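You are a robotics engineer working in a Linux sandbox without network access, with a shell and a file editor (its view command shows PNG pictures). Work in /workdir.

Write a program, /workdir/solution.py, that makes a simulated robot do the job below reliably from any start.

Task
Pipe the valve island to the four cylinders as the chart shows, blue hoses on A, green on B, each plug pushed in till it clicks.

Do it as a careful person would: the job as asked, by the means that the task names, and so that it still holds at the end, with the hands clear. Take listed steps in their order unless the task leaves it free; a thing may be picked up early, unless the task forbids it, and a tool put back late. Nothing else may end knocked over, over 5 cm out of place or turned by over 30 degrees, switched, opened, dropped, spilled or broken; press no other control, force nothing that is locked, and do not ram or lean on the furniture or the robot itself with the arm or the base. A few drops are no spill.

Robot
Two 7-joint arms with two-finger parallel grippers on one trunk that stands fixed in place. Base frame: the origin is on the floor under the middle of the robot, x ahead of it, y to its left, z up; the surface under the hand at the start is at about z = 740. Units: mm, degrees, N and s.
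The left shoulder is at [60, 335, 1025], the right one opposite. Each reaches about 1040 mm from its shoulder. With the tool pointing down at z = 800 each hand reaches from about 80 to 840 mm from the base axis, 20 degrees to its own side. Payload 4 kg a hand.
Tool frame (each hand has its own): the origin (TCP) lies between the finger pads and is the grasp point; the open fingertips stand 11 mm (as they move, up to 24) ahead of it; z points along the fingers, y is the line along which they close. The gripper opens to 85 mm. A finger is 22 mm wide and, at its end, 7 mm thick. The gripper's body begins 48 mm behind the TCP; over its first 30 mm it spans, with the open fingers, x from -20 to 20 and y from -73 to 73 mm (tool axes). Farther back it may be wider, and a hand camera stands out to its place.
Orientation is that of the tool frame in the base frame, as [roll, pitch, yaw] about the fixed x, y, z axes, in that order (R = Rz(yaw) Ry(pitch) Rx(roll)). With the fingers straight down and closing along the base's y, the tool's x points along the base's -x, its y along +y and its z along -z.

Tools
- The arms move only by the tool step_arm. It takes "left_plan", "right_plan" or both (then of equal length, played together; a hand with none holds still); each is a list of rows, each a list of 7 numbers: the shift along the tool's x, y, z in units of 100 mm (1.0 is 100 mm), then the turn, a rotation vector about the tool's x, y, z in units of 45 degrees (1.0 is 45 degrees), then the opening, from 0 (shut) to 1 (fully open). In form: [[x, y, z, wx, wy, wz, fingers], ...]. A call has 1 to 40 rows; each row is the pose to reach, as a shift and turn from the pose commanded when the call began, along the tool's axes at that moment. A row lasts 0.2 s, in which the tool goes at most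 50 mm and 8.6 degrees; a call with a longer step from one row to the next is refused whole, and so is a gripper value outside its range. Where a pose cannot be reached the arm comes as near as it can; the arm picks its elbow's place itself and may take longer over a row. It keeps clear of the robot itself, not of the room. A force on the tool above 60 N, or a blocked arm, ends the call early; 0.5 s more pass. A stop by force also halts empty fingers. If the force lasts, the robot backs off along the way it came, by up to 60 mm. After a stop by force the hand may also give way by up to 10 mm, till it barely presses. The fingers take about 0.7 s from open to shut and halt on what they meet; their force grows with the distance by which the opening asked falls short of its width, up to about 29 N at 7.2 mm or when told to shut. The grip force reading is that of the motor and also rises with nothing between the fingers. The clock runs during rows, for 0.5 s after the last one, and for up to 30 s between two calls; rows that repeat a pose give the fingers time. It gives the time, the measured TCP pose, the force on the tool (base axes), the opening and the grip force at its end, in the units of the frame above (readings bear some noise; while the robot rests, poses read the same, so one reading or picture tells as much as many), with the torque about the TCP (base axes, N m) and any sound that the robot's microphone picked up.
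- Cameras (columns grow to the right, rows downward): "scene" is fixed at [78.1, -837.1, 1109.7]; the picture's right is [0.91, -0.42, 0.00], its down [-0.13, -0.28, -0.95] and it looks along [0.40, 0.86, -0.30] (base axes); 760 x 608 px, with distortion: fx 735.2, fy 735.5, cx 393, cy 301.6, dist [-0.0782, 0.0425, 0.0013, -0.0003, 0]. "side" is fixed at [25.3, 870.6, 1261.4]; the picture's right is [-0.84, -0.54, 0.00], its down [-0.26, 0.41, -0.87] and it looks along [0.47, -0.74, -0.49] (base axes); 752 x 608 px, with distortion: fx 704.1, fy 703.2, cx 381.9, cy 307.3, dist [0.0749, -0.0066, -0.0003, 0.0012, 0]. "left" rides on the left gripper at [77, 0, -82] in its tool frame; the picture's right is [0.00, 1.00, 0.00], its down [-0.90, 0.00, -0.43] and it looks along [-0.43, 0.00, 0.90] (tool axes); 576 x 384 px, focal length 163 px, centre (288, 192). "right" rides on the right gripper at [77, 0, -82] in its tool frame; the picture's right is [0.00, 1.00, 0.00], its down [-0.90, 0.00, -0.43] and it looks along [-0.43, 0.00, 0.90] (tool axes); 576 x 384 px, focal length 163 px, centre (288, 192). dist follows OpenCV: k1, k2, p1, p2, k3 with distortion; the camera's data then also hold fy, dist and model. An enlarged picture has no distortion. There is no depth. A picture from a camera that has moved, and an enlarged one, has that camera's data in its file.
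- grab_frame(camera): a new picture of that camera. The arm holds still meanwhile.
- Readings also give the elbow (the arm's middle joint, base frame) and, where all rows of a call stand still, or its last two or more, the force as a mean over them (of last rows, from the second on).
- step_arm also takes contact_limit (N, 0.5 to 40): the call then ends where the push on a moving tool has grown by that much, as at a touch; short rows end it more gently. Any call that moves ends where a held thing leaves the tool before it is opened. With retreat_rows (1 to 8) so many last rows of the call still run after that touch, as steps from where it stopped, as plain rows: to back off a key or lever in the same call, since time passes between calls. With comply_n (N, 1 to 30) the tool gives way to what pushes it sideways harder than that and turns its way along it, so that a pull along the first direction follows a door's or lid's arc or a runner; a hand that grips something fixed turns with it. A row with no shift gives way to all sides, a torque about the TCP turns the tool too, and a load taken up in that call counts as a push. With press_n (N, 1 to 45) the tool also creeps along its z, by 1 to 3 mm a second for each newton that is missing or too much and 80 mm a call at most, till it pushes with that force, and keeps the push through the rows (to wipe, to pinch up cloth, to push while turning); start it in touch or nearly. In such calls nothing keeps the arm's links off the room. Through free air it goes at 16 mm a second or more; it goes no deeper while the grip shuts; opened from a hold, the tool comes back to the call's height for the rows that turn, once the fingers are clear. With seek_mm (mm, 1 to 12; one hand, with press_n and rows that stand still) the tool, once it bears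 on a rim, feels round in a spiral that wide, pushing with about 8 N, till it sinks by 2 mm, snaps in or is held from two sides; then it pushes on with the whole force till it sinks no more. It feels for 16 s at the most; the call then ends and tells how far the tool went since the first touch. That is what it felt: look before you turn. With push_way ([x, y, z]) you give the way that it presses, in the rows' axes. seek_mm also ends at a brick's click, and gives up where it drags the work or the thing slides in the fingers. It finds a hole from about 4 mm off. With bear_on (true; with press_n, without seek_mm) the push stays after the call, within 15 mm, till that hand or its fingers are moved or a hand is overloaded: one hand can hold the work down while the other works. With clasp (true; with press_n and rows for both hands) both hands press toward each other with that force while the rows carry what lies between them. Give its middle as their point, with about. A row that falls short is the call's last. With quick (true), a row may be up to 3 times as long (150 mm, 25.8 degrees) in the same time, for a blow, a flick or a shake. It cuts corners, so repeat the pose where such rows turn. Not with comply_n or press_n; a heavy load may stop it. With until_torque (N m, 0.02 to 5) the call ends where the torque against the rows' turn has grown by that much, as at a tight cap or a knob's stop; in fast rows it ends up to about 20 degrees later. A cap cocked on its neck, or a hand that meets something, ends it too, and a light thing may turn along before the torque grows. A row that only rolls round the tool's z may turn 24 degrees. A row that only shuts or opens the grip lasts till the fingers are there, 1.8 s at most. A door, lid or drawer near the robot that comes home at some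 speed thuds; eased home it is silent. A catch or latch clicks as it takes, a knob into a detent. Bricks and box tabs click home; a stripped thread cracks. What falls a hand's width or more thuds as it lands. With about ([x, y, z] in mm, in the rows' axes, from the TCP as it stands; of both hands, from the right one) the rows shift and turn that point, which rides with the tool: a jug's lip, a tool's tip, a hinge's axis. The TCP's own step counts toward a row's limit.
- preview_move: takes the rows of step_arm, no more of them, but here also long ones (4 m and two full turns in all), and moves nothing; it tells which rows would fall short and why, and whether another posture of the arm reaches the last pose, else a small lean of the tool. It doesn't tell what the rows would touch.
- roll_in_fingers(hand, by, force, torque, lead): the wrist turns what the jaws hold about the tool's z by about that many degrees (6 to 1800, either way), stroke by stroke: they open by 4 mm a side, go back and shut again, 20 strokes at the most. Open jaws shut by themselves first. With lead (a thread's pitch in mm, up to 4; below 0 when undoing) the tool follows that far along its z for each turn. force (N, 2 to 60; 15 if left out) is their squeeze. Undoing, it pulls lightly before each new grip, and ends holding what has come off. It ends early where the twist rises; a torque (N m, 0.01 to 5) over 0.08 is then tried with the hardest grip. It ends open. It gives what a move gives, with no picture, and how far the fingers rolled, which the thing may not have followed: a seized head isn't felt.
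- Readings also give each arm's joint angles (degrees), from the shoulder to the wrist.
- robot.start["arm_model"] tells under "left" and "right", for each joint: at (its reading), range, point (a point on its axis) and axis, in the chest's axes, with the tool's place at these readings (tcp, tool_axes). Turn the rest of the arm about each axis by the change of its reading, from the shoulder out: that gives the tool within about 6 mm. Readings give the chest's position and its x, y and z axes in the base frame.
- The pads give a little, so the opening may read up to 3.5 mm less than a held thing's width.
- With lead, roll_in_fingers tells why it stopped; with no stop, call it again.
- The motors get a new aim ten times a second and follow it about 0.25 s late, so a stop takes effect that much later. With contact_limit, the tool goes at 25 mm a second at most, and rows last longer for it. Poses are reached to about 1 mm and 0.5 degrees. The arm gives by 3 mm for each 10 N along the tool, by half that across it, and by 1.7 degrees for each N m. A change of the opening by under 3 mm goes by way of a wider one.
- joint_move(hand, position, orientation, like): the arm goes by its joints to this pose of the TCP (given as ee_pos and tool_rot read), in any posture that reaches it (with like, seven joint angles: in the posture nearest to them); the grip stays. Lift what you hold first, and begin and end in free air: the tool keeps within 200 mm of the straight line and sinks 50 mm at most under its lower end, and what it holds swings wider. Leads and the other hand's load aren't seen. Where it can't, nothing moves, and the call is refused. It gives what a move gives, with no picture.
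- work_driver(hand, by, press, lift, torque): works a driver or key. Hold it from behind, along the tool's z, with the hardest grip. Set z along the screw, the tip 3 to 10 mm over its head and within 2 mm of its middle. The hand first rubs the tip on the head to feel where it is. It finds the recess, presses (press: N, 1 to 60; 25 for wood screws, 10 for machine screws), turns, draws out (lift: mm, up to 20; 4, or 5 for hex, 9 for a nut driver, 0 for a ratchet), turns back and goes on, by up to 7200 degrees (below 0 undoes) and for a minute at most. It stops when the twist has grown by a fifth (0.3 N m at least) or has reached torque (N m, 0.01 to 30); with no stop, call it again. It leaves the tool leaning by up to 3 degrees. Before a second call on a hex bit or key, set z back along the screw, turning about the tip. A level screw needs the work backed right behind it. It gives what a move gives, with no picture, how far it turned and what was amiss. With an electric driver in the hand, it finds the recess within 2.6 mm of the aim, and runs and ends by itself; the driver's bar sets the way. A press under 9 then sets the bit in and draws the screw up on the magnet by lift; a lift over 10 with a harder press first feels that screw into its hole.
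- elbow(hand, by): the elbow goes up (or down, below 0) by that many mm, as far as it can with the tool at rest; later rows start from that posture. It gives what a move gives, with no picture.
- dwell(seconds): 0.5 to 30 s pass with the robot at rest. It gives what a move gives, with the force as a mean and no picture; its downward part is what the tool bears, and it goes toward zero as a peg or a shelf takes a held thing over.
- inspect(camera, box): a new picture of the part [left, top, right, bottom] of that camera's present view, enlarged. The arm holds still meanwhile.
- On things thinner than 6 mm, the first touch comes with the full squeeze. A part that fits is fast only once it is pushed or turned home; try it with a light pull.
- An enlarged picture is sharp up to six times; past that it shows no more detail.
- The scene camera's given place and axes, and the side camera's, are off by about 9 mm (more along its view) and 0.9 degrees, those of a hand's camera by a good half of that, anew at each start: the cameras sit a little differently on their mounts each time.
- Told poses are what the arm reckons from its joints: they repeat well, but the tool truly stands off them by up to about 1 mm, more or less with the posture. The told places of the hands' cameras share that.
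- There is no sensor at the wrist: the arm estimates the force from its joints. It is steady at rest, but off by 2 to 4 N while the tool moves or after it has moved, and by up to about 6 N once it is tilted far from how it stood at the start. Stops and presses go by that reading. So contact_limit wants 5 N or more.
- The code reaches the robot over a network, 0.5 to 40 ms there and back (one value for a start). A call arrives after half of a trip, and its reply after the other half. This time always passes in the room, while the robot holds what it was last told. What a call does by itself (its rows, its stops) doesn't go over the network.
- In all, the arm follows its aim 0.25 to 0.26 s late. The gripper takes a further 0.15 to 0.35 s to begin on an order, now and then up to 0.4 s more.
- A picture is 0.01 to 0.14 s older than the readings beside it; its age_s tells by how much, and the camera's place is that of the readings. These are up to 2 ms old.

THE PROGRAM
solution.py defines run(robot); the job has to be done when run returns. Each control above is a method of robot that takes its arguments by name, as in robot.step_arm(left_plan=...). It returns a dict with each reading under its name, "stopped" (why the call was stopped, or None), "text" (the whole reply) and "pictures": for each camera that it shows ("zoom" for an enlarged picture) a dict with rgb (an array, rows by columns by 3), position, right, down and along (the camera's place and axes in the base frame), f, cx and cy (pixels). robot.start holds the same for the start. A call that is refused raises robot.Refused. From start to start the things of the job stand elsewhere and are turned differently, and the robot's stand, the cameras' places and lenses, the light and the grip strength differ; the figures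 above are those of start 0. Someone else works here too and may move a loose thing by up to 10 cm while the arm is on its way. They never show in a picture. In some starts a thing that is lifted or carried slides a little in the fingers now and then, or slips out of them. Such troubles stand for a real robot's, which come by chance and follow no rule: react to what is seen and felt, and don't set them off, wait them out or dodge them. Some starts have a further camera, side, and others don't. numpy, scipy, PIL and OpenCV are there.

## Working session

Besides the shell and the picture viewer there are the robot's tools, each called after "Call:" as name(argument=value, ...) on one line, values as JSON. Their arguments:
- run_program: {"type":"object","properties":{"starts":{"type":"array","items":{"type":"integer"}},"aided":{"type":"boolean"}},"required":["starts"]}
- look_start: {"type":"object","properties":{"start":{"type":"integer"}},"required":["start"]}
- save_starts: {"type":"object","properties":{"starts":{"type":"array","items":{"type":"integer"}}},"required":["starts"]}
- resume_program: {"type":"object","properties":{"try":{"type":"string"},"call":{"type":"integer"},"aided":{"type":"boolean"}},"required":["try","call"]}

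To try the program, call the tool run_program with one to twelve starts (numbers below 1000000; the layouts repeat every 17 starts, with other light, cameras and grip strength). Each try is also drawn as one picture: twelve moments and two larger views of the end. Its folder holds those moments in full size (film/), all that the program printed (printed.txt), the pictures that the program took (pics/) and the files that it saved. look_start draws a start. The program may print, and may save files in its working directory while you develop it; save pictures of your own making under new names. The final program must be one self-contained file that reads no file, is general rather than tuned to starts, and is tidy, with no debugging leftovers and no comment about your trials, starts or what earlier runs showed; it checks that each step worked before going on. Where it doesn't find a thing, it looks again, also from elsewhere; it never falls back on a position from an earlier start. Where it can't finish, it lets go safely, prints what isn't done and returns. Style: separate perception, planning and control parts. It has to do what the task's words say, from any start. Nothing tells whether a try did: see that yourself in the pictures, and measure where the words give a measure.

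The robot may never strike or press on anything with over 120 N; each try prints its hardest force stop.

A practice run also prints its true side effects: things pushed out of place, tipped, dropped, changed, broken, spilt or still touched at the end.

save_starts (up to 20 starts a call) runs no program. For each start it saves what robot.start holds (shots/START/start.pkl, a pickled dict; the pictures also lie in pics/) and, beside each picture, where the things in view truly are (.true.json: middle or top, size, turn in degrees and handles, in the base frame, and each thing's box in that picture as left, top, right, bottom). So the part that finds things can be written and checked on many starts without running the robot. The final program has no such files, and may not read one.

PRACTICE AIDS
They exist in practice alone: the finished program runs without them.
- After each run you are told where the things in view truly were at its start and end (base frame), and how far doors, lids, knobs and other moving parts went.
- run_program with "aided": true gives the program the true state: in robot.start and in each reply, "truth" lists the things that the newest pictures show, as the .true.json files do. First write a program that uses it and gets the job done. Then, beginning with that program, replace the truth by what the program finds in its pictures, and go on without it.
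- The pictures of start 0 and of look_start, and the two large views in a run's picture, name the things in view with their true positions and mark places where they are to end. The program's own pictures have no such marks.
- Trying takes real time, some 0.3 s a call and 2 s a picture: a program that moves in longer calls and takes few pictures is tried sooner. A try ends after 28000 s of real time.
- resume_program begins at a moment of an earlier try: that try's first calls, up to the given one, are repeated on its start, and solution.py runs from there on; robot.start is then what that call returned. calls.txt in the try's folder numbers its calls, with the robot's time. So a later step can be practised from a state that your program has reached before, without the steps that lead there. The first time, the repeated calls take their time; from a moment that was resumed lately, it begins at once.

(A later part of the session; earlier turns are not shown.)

View /workdir/tmp/a.png

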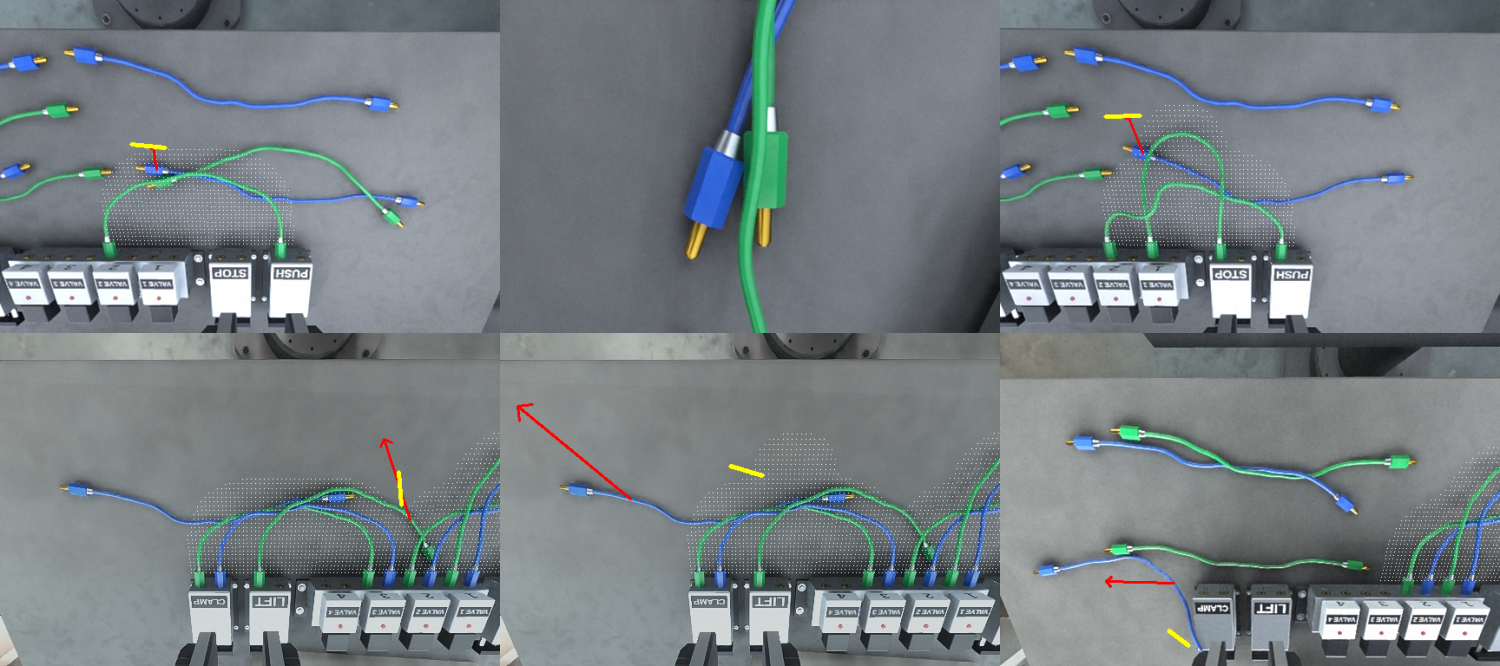

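```bash
cd /workdir && ls && wc -l src/*.py && cat src/a_head.py src/b_view.py
```

```text
__pycache__
build.sh
dev
ed.py
lg.sh
lib.py
mont.py
off.py
pics
runs
shots
show.py
solution.py
src
start0
sum.py
t1.py
t2.py
t3.py
t4.py
t5.py
tmp
xlib.py
  157 src/a_head.py
  164 src/b_view.py
   63 src/c_chart.py
  326 src/d_hose.py
  240 src/e_plan.py
  143 src/f_arm.py
  273 src/g_skills.py
  134 src/h_job.py
 1500 total
"""Pipe a valve island to four cylinders, as the chart behind them shows.

The program finds the row of ports and calibrates each hand camera on it, reads
the chart against the cylinders' labels, and then fits one hose after another:
look, grip a plug, line it up with its port, push it home, tug it, let go.

Units are mm, degrees and N. Parts: geometry, perception, planning, control, job.
"""
import itertools
from dataclasses import dataclass, replace

import cv2
import numpy as np
from scipy import ndimage
from scipy.optimize import least_squares
from scipy.spatial import cKDTree
from scipy.spatial.transform import Rotation

# =============================================================================
# Geometry: the sizes of the parts, frames and poses
# =============================================================================

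TABLE_Z = 740.0
UP = np.array([0.0, 0.0, 1.0])
SIDES = {"left": 1, "right": -1}
COLOURS = ("blue", "green")                 # of the hoses on ports A and B
OTHER_COLOUR = dict(zip(COLOURS, COLOURS[::-1]))

# Ports are numbered from left to right: two cylinders, four valves, two cylinders,
# each with A before B. The offsets are measured from the island's middle.
PORT_OFFSETS = np.array([290, 260, 203, 173, 105, 75, 45, 15,
                         -15, -45, -75, -105, -173, -203, -260, -290], float)
VALVE_PORTS = (4, 6, 8, 10)                 # port A of valves 1 to 4
CYLINDER_PORTS = (0, 2, 12, 14)             # port A of each cylinder
PORT_HEIGHT = 46.0
RING_RADII = (3.9, 7.3)
CYLINDER_HEIGHT = 60.0

# A plug is a hexagonal body with a brass stem ahead and a ferrule behind.
# Its frame sits in the middle of the body, with x toward the stem.
BODY_HALF = 12.0
BODY_RADIUS = 7.5
BODY_FLAT = 6.5
STEM_RADIUS = 2.95
TIP = 26.0
TAIL = 19.0
TUBE_RADIUS = 3.0
TUBE_LENGTH = 337.0

FINGER_REACH = 23.8                         # from the TCP to the nearly shut fingertips
FINGER_THICKNESS = 7.0
FINGER_HALF_WIDTH = 11.0
FULL_OPENING = 85.0
PLUG_OPENING = 21.0
RELEASE_OPENING = 19.5
TUBE_OPENING = 15.0
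GRIP_SETBACK = 3.0                          # of the fingers from a plug's middle
FINGERS_DOWN = np.diag([-1.0, 1.0, -1.0])


def unit(vector):
    return vector / np.linalg.norm(vector, axis=-1, keepdims=True)


def distance(a, b):
    return float(np.linalg.norm(np.subtract(a, b)))


def wrap(angle):
    return (angle + 180.0) % 360.0 - 180.0


def ramp(value, low, high):
    return np.clip((value - low) / (high - low), 0.0, 1.0)


def grid(xs, ys, zs):
    """All points with these coordinates; axes of length one are dropped."""
    return np.squeeze(np.stack(np.meshgrid(xs, ys, zs, indexing="ij"), axis=-1)).astype(float)


def level(heading):
    """The level unit vector with this heading."""
    angle = np.radians(heading)
    return np.stack([np.cos(angle), np.sin(angle), np.zeros_like(angle)], axis=-1)


def heading_of(vector):
    return float(np.degrees(np.arctan2(vector[1], vector[0])))


def attitude(heading, pitch=0.0, roll=0.0):
    """Axes whose x has this heading and rises by pitch, rolled about that x."""
    return Rotation.from_euler("ZYX", [heading, -pitch, roll], degrees=True).as_matrix()


def from_rotvec(vector):
    return Rotation.from_rotvec(vector, degrees=True).as_matrix()


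def to_rotvec(matrix):
    return Rotation.from_matrix(matrix).as_rotvec(degrees=True)


@dataclass(eq=False)
class Frame:
    """A place and three axes (the matrix's columns) in the base frame."""
    origin: np.ndarray
    axes: np.ndarray

    def world(self, local):
        return self.origin + np.asarray(local, float) @ self.axes.T

    def local(self, world):
        return (np.asarray(world, float) - self.origin) @ self.axes

    def carry(self, local):
        """A frame given in this one, in the base frame."""
        return replace(local, origin=self.world(local.origin), axes=self.axes @ local.axes)

    def adopt(self, world):
        """A frame given in the base frame, in this one."""
        return replace(world, origin=self.local(world.origin), axes=self.axes.T @ world.axes)

    def shifted(self, shift):
        return replace(self, origin=self.origin + shift)

    def advanced(self, x=0.0, z=0.0):
        return replace(self, origin=self.world([x, 0.0, z]))

    @property
    def pitch(self):
        return float(np.degrees(np.arcsin(self.axes[2, 0])))

    @property
    def heading(self):
        return heading_of(self.axes[:, 0])


def tool_pose(point, heading, pitch=0.0, roll=0.0, spot=(0.0, 0.0, 0.0)):
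    """The fingers-down pose that puts the tool's spot at point, camera behind."""
    axes = attitude(heading, pitch, roll) @ FINGERS_DOWN
    return Frame(np.asarray(point, float) - axes @ np.asarray(spot, float), axes)


class Panel(Frame):
    """The row of ports. Its frame lies on the table under the middle of the
    island's face, with x into the face and y to the left."""

    @property
    def mouths(self):
        return self.world(grid(0.0, PORT_OFFSETS, PORT_HEIGHT))

    def mouth(self, port):
        return Frame(self.mouths[port], self.axes)


# =============================================================================
# Perception
# =============================================================================

class View:
    """A hand camera's picture, its pose and its maps of the colours that matter."""

    def __init__(self, picture, told, mount):
        self.rgb = np.asarray(picture["rgb"])
        self.focal = float(picture["f"])
        self.centre = np.array([picture["cx"], picture["cy"]], float) - 0.5
        self.told = told
        self.camera = mounted(self.told, mount)
        self.tints = tint_maps(self.rgb)

    def project(self, points):
        local = self.camera.local(points)
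        return self.centre + self.focal * local[..., :2] / np.maximum(local[..., 2:], 1.0)

    def rays(self, pixels):
        flat = (np.asarray(pixels, float) - self.centre) / self.focal
        return unit(np.concatenate([flat, np.ones_like(flat[..., :1])], -1)) @ self.camera.axes.T

    def at_height(self, pixels, z):
        rays = self.rays(pixels)
        return self.camera.origin + rays * (z - self.camera.origin[2]) / np.minimum(rays[..., 2:], -0.02)

    def shows(self, points, margin=0.0):
        pixels = self.project(points)
        size = np.array(self.rgb.shape[1::-1])
        return np.all((pixels >= margin) & (pixels <= size - 1 - margin), axis=-1)

    def tint_at(self, name, points):
        return sample(self.tints[name], self.project(points))


def camera_frame(picture):
    axes = np.column_stack([picture[key] for key in ("right", "down", "along")])
    return Frame(np.array(picture["position"], float), Rotation.from_matrix(axes).as_matrix())


def mounted(told, mount):
    """A camera's true frame, from its told one and the error of its mount."""
    return Frame(told.world(mount[3:]), told.axes @ from_rotvec(mount[:3]))


def sample(image, pixels):
    return ndimage.map_coordinates(image, [pixels[..., 1], pixels[..., 0]], order=1)


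def tint_maps(rgb):
    """How strongly each pixel is blue, green or brass, once the cast is taken out."""
    image = cv2.GaussianBlur(rgb.astype(np.float32), (0, 0), 0.7)
    grey = image.mean(axis=2)
    usable = (grey > 35) & (image.max(axis=2) < 235)
    if usable.sum() > 1000:
        cast = np.median(image[usable] / grey[usable][:, None], axis=0)
        burnt = ramp(image.min(axis=2), 200.0, 240.0)[..., None]
        image = image / (cast + (1.0 - cast) * burnt)
    red, green, blue = np.moveaxis(image, 2, 0)
    scale = image.max(axis=2) + 25.0
    cool = np.maximum(np.maximum(green, blue) - red, 0.0)
    bluish = ramp((blue - green) / (cool + 5.0), -0.15, 0.1)
    return {"blue": cool / scale * bluish,
            "green": cool / scale * (1.0 - bluish),
            "brass": np.maximum(np.minimum(red, 1.25 * green) - blue, 0.0) / scale,
            "grey": grey}


# ---- The panel and the cameras' mounts ---------------------------------------

def brass_spots(view):
    """The pixels at the middles of the brass patches."""
    mask = cv2.dilate((view.tints["brass"] > 0.13).astype(np.uint8), np.ones((3, 3)))
    _, _, stats, centres = cv2.connectedComponentsWithStats(mask)
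    largest = 1 + np.argsort(-stats[1:, 4])[:70]
    return centres[largest[stats[largest, 4] >= 20]]


def find_panel(view, table_z):
    """The panel, roughly, from a view of most of the row of brass rings, or None."""
    spots = view.at_height(brass_spots(view), table_z + PORT_HEIGHT)
    if len(spots) < 10:
        return None
    tree = cKDTree(spots)
    spans = PORT_OFFSETS[:, None] - PORT_OFFSETS
    best, best_score = None, 9.5
    for left, right in itertools.permutations(spots, 2):
        span = distance(left, right)
        if span < 200.0 or left[1] - right[1] < 0.7 * span:
            continue
        for i, j in np.argwhere(np.abs(spans / span - 1.0) < 0.1):
            ports = left + np.outer(PORT_OFFSETS - PORT_OFFSETS[i], left - right) / spans[i, j]
            score = np.sum(1.0 - ramp(tree.query(ports)[0], 2.0, 7.0))
            if score > best_score:
                best, best_score = ports, score
    if best is None:
        return None
    return Panel(best.mean(axis=0) - PORT_HEIGHT * UP, attitude(heading_of(best[0] - best[-1]) - 90.0))


def sight_rings(view, panel):
    """(view, port, pixel) for the rings in a view, with the panel known to 2 cm."""
    spots = brass_spots(view)
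    if len(spots) < 3:
        return []
    ticks = np.arange(-24.0, 25.0, 2.0)
    shifts = grid(ticks, ticks[3:-3], ticks).reshape(-1, 3) @ panel.axes.T
    mouths = panel.mouths + shifts[:, None]
    misses = cKDTree(spots).query(view.project(mouths))[0] * view.camera.local(mouths)[..., 2] / view.focal
    scores = (1.0 - ramp(np.abs(misses), 0.0, 5.0)).sum(axis=1) - 0.02 * np.linalg.norm(shifts, axis=1)
    aligned = Panel(panel.origin + shifts[np.argmax(scores)], panel.axes)
    rings = {port: find_ring(view, aligned, port, 5.0) for port in range(len(PORT_OFFSETS))}
    return [(view, port, view.project(ring)) for port, ring in rings.items() if ring is not None]


def find_ring(view, panel, port, reach, likeness=0.8):
    """Where a port's brass ring lies on the face, within reach of its place, or None."""
    step, border = 0.25, 9.0
    mouth = panel.mouth(port)
    if not view.shows(mouth.world(grid(0, [-8, 8], [-8, 8]))).all():
        return None
    ticks = np.arange(-border, border + step / 2, step)
    radius = np.hypot(*np.meshgrid(ticks, ticks))
    ring = ((radius > RING_RADII[0]) & (radius < RING_RADII[1])).astype(np.float32)
    ticks = np.arange(-border - reach, border + reach + step / 2, step)
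    patch = ramp(view.tint_at("brass", mouth.world(grid(0, ticks, ticks))), 0.03, 0.3)
    match = cv2.matchTemplate(patch.astype(np.float32), cv2.GaussianBlur(ring, (0, 0), 1.5),
                              cv2.TM_CCOEFF_NORMED)
    i, j = np.unravel_index(np.argmax(match), match.shape)
    if match[i, j] < likeness or min(i, j) == 0 or max(i, j) == len(match) - 1:
        return None
    peak = np.array([i + peak_offset(match[i - 1:i + 2, j]), j + peak_offset(match[i, j - 1:j + 2])])
    return mouth.world([0.0, *(peak * step - reach)])


def peak_offset(three):
    before, at, after = three
    return 0.5 * (after - before) / np.maximum(2.0 * at - before - after, 1e-9)


def adjust(panel, mount, sightings, table_z):
    """Fit the panel and a camera's mount to sightings of the rings.

    Gives both, and the miss in mm that nine sightings in ten stay under.
    """
    def placed(x):
        return Panel(x[:3], attitude(x[3]))

    def misses(x):
        mouths, turn = placed(x).mouths, from_rotvec(x[4:7])
        found = []
        for view, port, pixel in sightings:
            local = (view.told.local(mouths[port]) - x[7:]) @ turn
            found.append((local[:2] / local[2] - (pixel - view.centre) / view.focal) * 180.0)
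        return np.concatenate(found)

    def residuals(x):
        return np.r_[misses(x) / 0.4, (x[2] - table_z) / 0.3, x[4:7] / 0.4, x[7:] / [4.0, 4.0, 8.0]]

    x = least_squares(residuals, np.r_[panel.origin, panel.heading, mount], loss="soft_l1", f_scale=2.0).x
    return placed(x), x[4:], float(np.percentile(np.abs(misses(x)), 90))
```

```bash
cd /workdir && cat src/d_hose.py
```

```text
# ---- Plugs ---------------------------------------------------------------------

@dataclass(eq=False)
class Handle(Frame):
    """A place to pinch a hose: a plug's body or a stretch of tube, with x along it."""
    colour: str
    radius: float


@dataclass(eq=False)
class Plug(Frame):
    colour: str
    tube: np.ndarray = None                 # the hose's middle line, from this plug on
    mate: "Plug" = None                     # the loose plug on the hose's other end
    seen: bool = True                       # false if only its hose tells where it is

    @property
    def handle(self):
        return Handle(self.world([-GRIP_SETBACK, 0, 0]), self.axes, self.colour, BODY_RADIUS)


def presence(view, name, points):
    """From 0 to 1: does the picture show this colour at these points?"""
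    return ramp(view.tint_at(name, points), 0.1, 0.26)


def any_hose(view, points):
    return np.max([presence(view, name, points) for name in (*COLOURS, "brass")], axis=0)


def plug_likeness(view, colour, middles, headings):
    """How well level plugs with these middles and headings match the picture."""
    ahead, aside = level(headings)[:, None], level(headings + 90.0)[:, None]

    def seen(name, xs, ys):
        spots = grid(xs, ys, 0).reshape(-1, 3)
        return presence(view, name, middles[:, None] + spots[:, :1] * ahead + spots[:, 1:2] * aside).mean(axis=1)

    body = seen(colour, np.linspace(-10, 10, 5), [-5, 0, 5])
    stem = seen("brass", [16, 19, 22, 24], 0)
    beside = 2 * seen(colour, [-10, 0, 10], [-10, 10]) + seen(colour, [-15.5, 15.5], [-6, 0, 6])
    return body * (0.55 + 0.45 * stem) - 0.1 * beside, body, stem


def find_plugs(view, z):
    """The plugs in a view, taken to lie level at this height."""
    scale = view.focal / (view.camera.origin[2] - z)
    mask = cv2.dilate((view.tints["brass"] > 0.15).astype(np.uint8), np.ones((2, 2)))
    _, _, stats, centres = cv2.connectedComponentsWithStats(mask)
    stems = view.at_height(centres[1:][stats[1:, 4] > 12.0 * scale ** 2], z)
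    found = []
    for stem, colour in itertools.product(stems[:80], COLOURS):
        tries = grid(np.arange(0, 360, 10), [16, 19, 22], [-1.5, 1.5]).reshape(-1, 3)
        for _ in range(2):
            headings = tries[:, 0]
            middles = stem - tries[:, 1:2] * level(headings) + tries[:, 2:] * level(headings + 90.0)
            scores, bodies, tips = plug_likeness(view, colour, middles, headings)
            best = np.argmax(scores)
            if bodies[best] < 0.45:
                break
            tries = tries[best] + grid(np.arange(-12, 13, 3), np.arange(-4, 5), np.arange(-3, 4)).reshape(-1, 3)
        if scores[best] > 0.56 and bodies[best] > 0.66 and tips[best] > 0.3:
            top = scores > scores[best] - 0.015
            found.append((scores[best], Plug(middles[top].mean(axis=0), attitude(headings[top].mean()), colour)))
    plugs = []
    for _, plug in sorted(found, key=lambda item: -item[0]):
        if all(distance(plug.origin, other.origin) > 10.0 and
               distance(plug.world([19, 0, 0]), other.world([19, 0, 0])) > 6.0 for other in plugs):
            plugs.append(plug)
    return plugs


def lathe(stations, corners):
    angles = np.arange(corners) * 2.0 * np.pi / corners
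    return np.array([[x, r * np.cos(a), r * np.sin(a)] for x, r in stations for a in angles])


BODY_SHAPE = lathe([(-BODY_HALF, 6.7), (1.0 - BODY_HALF, 7.75), (BODY_HALF, 7.75)], 6)
STEM_SHAPE = lathe([(BODY_HALF, STEM_RADIUS), (TIP - 1.5, STEM_RADIUS), (TIP, 2.1)], 16)
TAIL_SHAPE = lathe([(-BODY_HALF, 4.7), (-TAIL, 3.7), (-TAIL - 8.0, TUBE_RADIUS)], 8)


def outline(view, plug, shape, hiders):
    """Points (in the plug's frame) on a shape's silhouette, and their normals in the picture."""
    pixels = view.project(plug.world(shape)).astype(np.float32)
    hull = cv2.convexHull(pixels, returnPoints=False).ravel()
    loop = np.append(hull, hull[0])
    sides = np.diff(pixels[loop], axis=0)
    run = np.r_[0.0, np.cumsum(np.linalg.norm(sides, axis=1))]
    stops = (np.arange(60) + 0.5) / 60 * run[-1]
    points = np.column_stack([np.interp(stops, run, shape[loop, axis]) for axis in range(3)])
    normals = unit(sides[np.searchsorted(run, stops) - 1][:, ::-1] * [1.0, -1.0])
    spots = view.project(plug.world(points))
    normals *= np.sign(np.sum(normals * (spots - pixels.mean(axis=0)), axis=1, keepdims=True))
    hulls = [cv2.convexHull(view.project(plug.world(hider)).astype(np.float32)) for hider in hiders]
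    free = [all(cv2.pointPolygonTest(other, spot.tolist(), True) < -1.5 for other in hulls) for spot in spots]
    return points[free], normals[free]


def find_edges(view, plug, reach):
    """Where the picture shows the plug's outline, within reach mm of where it should.

    Gives the points on the plug, their pixels, their normals in mm to a pixel, and
    the shares of the body's and the stem's outline that were found.
    """
    scale = view.focal / view.camera.local(plug.origin)[2]
    band = max(int(0.9 * scale), 2)
    steps = np.arange(-int(reach * scale) - band - 2, int(reach * scale) + band + 3)
    parts, shares = [], []
    for name, shape, hiders in ((plug.colour, BODY_SHAPE, (STEM_SHAPE, TAIL_SHAPE)),
                                ("brass", STEM_SHAPE, (BODY_SHAPE,))):
        points, normals = outline(view, plug, shape, hiders)
        spots = view.project(plug.world(points))
        tint = sample(view.tints[name], spots[:, None] + steps[:, None] * normals[:, None])
        inside = 0.75 * ramp(tint, 0.06, 0.28) + 0.5 * tint
        drop = ndimage.correlate1d(inside, np.r_[np.ones(band), 0, -np.ones(band)] / band, axis=1)
        drop *= np.where(np.abs(steps) <= reach * scale, 1.0 - 0.3 * np.abs(steps) / (reach * scale), 0.0)
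        rough = steps[np.argmax(drop, axis=1)]
        slope = np.maximum(-np.gradient(tint, axis=1), 0.0) ** 2 * (np.abs(steps - rough[:, None]) <= 3)
        shifts = slope @ steps / (slope.sum(axis=1) + 1e-9)
        good = drop.max(axis=1) > 0.3
        parts.append((points[good], (spots + shifts[:, None] * normals)[good], normals[good] / scale))
        shares.append(good.sum() / max(len(good), 8))
    return (*map(np.concatenate, zip(*parts)), shares)


def fit_plug(views, guess, leeway, reaches=(3.5, 2.0, 1.0)):
    """Fit a plug's pose, and the blur that fattens it, to its outline in the views.

    The leeway tells how far it may be from the guess, along and about its own axes.
    Gives the plug and the share of its outline that the worst view confirms.
    """
    def posed(x):
        return guess.carry(replace(guess, origin=x[:3], axes=from_rotvec(x[3:6])))

    def residuals(x, edges):
        plug = posed(x)
        misses = [np.sum((view.project(plug.world(points)) - pixels) * normals, axis=1)
                  for view, (points, pixels, normals, _) in zip(views, edges)]
        misses = (np.concatenate(misses) + x[6]) / 0.35
        return np.r_[0.6 * np.sign(misses) * np.sqrt(np.log1p(misses ** 2)), x / np.r_[leeway, 0.25]]

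    x = np.zeros(7)
    for reach in reaches:
        edges = [find_edges(view, posed(x), reach) for view in views]
        x = least_squares(residuals, x, args=(edges,), method="lm", xtol=1e-3, ftol=1e-4).x
    return posed(x), min(float(np.mean(find_edges(view, posed(x), 0.5)[3])) for view in views)


def find_again(view, plug, earlier):
    """The plug of an earlier view, at whatever height it lies, in this view; or None."""
    pixel = earlier.project(plug.origin)
    for rise in (0.0, 14.0, 28.0, 44.0, 60.0, 80.0):
        place = earlier.at_height(pixel, plug.origin[2] + rise)
        same = [other for other in find_plugs(view, place[2]) if other.colour == plug.colour
                and distance(other.origin, place) < 10.0 and abs(wrap(other.heading - plug.heading)) < 30.0]
        if same:
            return replace(plug, origin=same[0].origin, axes=same[0].axes)
    return None


def measure_plug(above, behind, plug, table_z):
    """A plug's exact pose from two close views, or None if they do not agree."""
    heights = np.arange(max(plug.origin[2] - 24.0, table_z + BODY_FLAT), plug.origin[2] + 24.0, 1.5)
    places = np.array([above.at_height(above.project(plug.origin), z) for z in heights])
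    scores = plug_likeness(behind, plug.colour, places, np.full(len(places), plug.heading))[0]
    plug = replace(plug, origin=places[scores > scores.max() - 0.03].mean(axis=0))
    plug, _ = fit_plug([above, behind], plug, [4, 4, 4, 8, 8, 8])
    if min(fit_plug([view], plug, [1, 1, 0.1, 4, 2, 1], (1.5,))[1] for view in (above, behind)) < 0.4:
        return None
    if plug.origin[2] < table_z + BODY_FLAT + 2.5 and abs(plug.pitch) < 4.0:
        flat = replace(plug, origin=np.r_[plug.origin[:2], table_z + BODY_FLAT], axes=attitude(plug.heading))
        plug, _ = fit_plug([above], flat, [3, 3, 0.01, 0.1, 0.1, 5], (1.5, 1.0))
    return plug


def measure_held(view, plug):
    """Where the plug now sits between the fingers, or None if it does not show."""
    found, quality = fit_plug([view], plug, [0.8, 0.8, 0.6, 15, 1.5, 1.0])
    if quality < 0.6 or distance(found.world([TIP, 0, 0]), plug.world([TIP, 0, 0])) > 2.0:
        for slide in (0.0, -7.0, 7.0):
            other, other_quality = fit_plug([view], plug.advanced(slide), [5, 0.8, 2, 15, 8, 2], (5, 3.5, 2, 1))
            if other_quality > quality - 0.03 + 0.01 * abs(slide):
                found, quality = other, other_quality
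    return found if quality > 0.3 else None


def standing_out(view, panel, port):
    """How far the plug in a port stands out from home, or None if no plug shows there."""
    home = seated_plug(panel, port)
    fits = [fit_plug([view], home.advanced(-out), [3, 1, 0.3, 20, 2, 2]) for out in (0.0, 5.0, 10.0)]
    plug, quality = max(fits, key=lambda fit: fit[1] + 0.01 * home.local(fit[0].origin)[0])
    return -float(home.local(plug.origin)[0]) if quality > 0.2 else None


# ---- Tubes ---------------------------------------------------------------------

def trace_tube(view, plug, others, table_z):
    """Follow a hose from a plug's tail by a beam search over smooth lines.

    Gives the line that fits best, as far as it shows, and for each of the other
    plugs that a line of the hose's length reaches, that line's cost and the line.
    """
    stride, turns = 7.0, np.arange(-20.0, 21.0, 4.0)
    points, headings = plug.world([[-TAIL, 0, 0]] * 3), plug.heading + np.array([174.0, 180.0, 186.0])
    lines, costs = points[:, None], np.zeros(3)
    floor, links, free_line = table_z + TUBE_RADIUS + 1.0, {}, None
    for length in np.arange(stride, TUBE_LENGTH + 40.0, stride):
        parents = np.repeat(np.arange(len(costs)), len(turns))
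        turn = np.tile(turns, len(costs))
        headings = headings[parents] + turn
        points = points[parents] + stride * level(headings)
        points[:, 2] = floor + (plug.origin[2] - floor) * (1.0 - ramp(length, 30.0, 190.0))
        spots = points[:, None] + np.array([-1.5, 0.0, 1.5])[:, None] * level(headings + 90.0)[:, None]
        seen = {colour: presence(view, colour, spots).mean(axis=1) for colour in COLOURS}
        gap = 1.0 - np.maximum(seen[plug.colour], 0.65 * np.minimum(sum(seen.values()), 1.0))
        costs = costs[parents] + 2.0 * gap + (turn / 16.0) ** 2
        order = np.argsort(costs)
        cells = np.floor(np.column_stack([points[:, :2] / 2.0, headings % 360 / 8.0])) @ [1e6, 1e2, 1.0]
        keep = order[np.sort(np.unique(cells[order], return_index=True)[1])][:500]
        points, headings, costs = points[keep], headings[keep], costs[keep]
        lines = np.concatenate([lines[parents[keep]], points[:, None]], axis=1)
        if length < TUBE_LENGTH:
            free_line = lines[0]
        for other in others if length > TUBE_LENGTH - 50.0 else ():
            total = (costs + (np.linalg.norm((points - other.world([-TAIL, 0, 0]))[:, :2], axis=1) / 4.0) ** 2
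                     + (wrap(headings - other.heading) / 20.0) ** 2 + ((length - TUBE_LENGTH) / 12.0) ** 2)
            if total.min() < links.get(other, (60.0,))[0]:
                links[other] = (float(total.min()), lines[np.argmin(total)])
    lost = np.flatnonzero(ndimage.uniform_filter1d(presence(view, plug.colour, free_line), 7) < 0.2)
    return free_line[:max(lost[0] - 2, 2)] if len(lost) else free_line, links


def find_tube(view, guess):
    """The stretch of tube nearest to a guess of it, or None."""
    tries = grid(np.arange(-12.0, 12.1, 0.5), np.arange(-24.0, 25.0, 2.0), 0).reshape(-1, 3)
    frames = [replace(guess, origin=guess.world([0, aside, 0]), axes=attitude(guess.heading + turn))
              for aside, turn, _ in tries]
    spots = grid(np.linspace(-12, 12, 9), [-2.5, 0, 2.5, -4.5, 4.5], 0)
    seen = presence(view, guess.colour, np.array([frame.world(spots) for frame in frames])).mean(axis=1)
    scores = seen[:, :3].mean(axis=1) - seen[:, 3:].mean(axis=1) - 0.015 * np.abs(tries[:, 0])
    return frames[np.argmax(scores)] if scores.max() > 0.45 else None


def pair_up(plugs, links):
    """The cheapest way to pair plugs by their traced links: its cost and the pairs."""
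    if not plugs:
        return 0.0, []
    first, rest = plugs[0], plugs[1:]
    cost, pairs = pair_up(rest, links)
    best = (cost + 20.0, pairs)
    for other in rest:
        if other in links[first]:
            cost, pairs = pair_up([plug for plug in rest if plug is not other], links)
            if cost + links[first][other][0] < best[0]:
                best = (cost + links[first][other][0], pairs + [(first, other)])
    return best


class Scene:
    """The loose plugs in a view from above, with their hoses traced."""

    def __init__(self, view, panel, seated=(), links=()):
        self.view, self.panel, self.seated = view, panel, set(seated)
        self.bows = [link for link in links if self.seated.issuperset(link)]
        table_z = panel.origin[2]
        fixed = [view.at_height(view.project(seated_plug(panel, port).origin), table_z + BODY_FLAT)
                 for port in seated]
        self.plugs = [plug for plug in find_plugs(view, table_z + BODY_FLAT)
                      if not any(distance(plug.origin, spot) < 12.0 and abs(wrap(plug.heading - panel.heading)) < 50.0
                                 for spot in fixed)]
        self.links = {}
        for plug in self.plugs:
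            others = [other for other in self.coloured(plug.colour) if other is not plug]
            plug.tube, self.links[plug] = trace_tube(view, plug, others, table_z)
        for colour in COLOURS:
            for one, other in pair_up(self.coloured(colour), self.links)[1]:
                one.mate, other.mate = other, one
                one.tube = self.links[one][other][1]
                other.tube = one.tube[::-1]

    def coloured(self, colour):
        return [plug for plug in self.plugs if plug.colour == colour]

    def free_ends(self, port, before):
        """(cost, plug) for the plugs that may end the hose in this port, likeliest first.

        A plug that lies as it did before the hose was moved is hardly its end.
        """
        start = seated_plug(self.panel, port)
        plugs = self.coloured(start.colour)
        _, links = trace_tube(self.view, start, plugs, self.panel.origin[2])
        ranked = []
        for plug, (cost, line) in links.items():
            cost += pair_up([other for other in plugs if other is not plug], self.links)[0]
            cost -= pair_up(plugs, self.links)[0]
            if any(distance(plug.origin, old.origin) < 3.0 and abs(wrap(plug.heading - old.heading)) < 7.0
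                   for old in (before.coloured(plug.colour) if before else ())):
                cost += 16.0
            ranked.append((cost, replace(plug, tube=line[::-1], mate=None)))
        return sorted(ranked, key=lambda item: item[0])

    def hidden_end(self, plug):
        """A stand-in for the unseen plug where this plug's hose goes out of sight."""
        line = trace_tube(self.view, plug, [], self.panel.origin[2])[0][::-1]
        mate = plug if plug in self.plugs else None
        return Plug(line[0], attitude(heading_of(line[0] - line[1])), plug.colour, line, mate, False).advanced(TAIL)

    def room(self, but=None):
        """A function that tells how far points lie from every hose but that of one plug."""
        step, corner = 2.0, np.array([-320.0, -680.0])
        table = self.panel.world(grid(np.arange(corner[0], 160.0, step), np.arange(corner[1], 680.0, step), 5.0))
        taken = any_hose(self.view, table) > 0.5
        if but is not None:
            ends = [plug.world(grid(np.arange(-TAIL, TIP, 4.0), [-4, 4], 0)).reshape(-1, 3)
                    for plug in (but, but.mate) if plug is not None]
            taken[taken] = cKDTree(np.vstack([but.tube, *ends])[:, :2]).query(table[taken][:, :2])[0] > 8.5
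            taken |= presence(self.view, OTHER_COLOUR[but.colour], table) > 0.5
        free = ndimage.distance_transform_edt(~taken & self.view.shows(table)) * step
        return lambda points: sample(free.T, (self.panel.local(points)[..., :2] - corner) / step)


def seated_plug(panel, port):
    return Plug(panel.mouth(port).world([-BODY_HALF, 0, 0]), panel.axes, COLOURS[port % 2])
```

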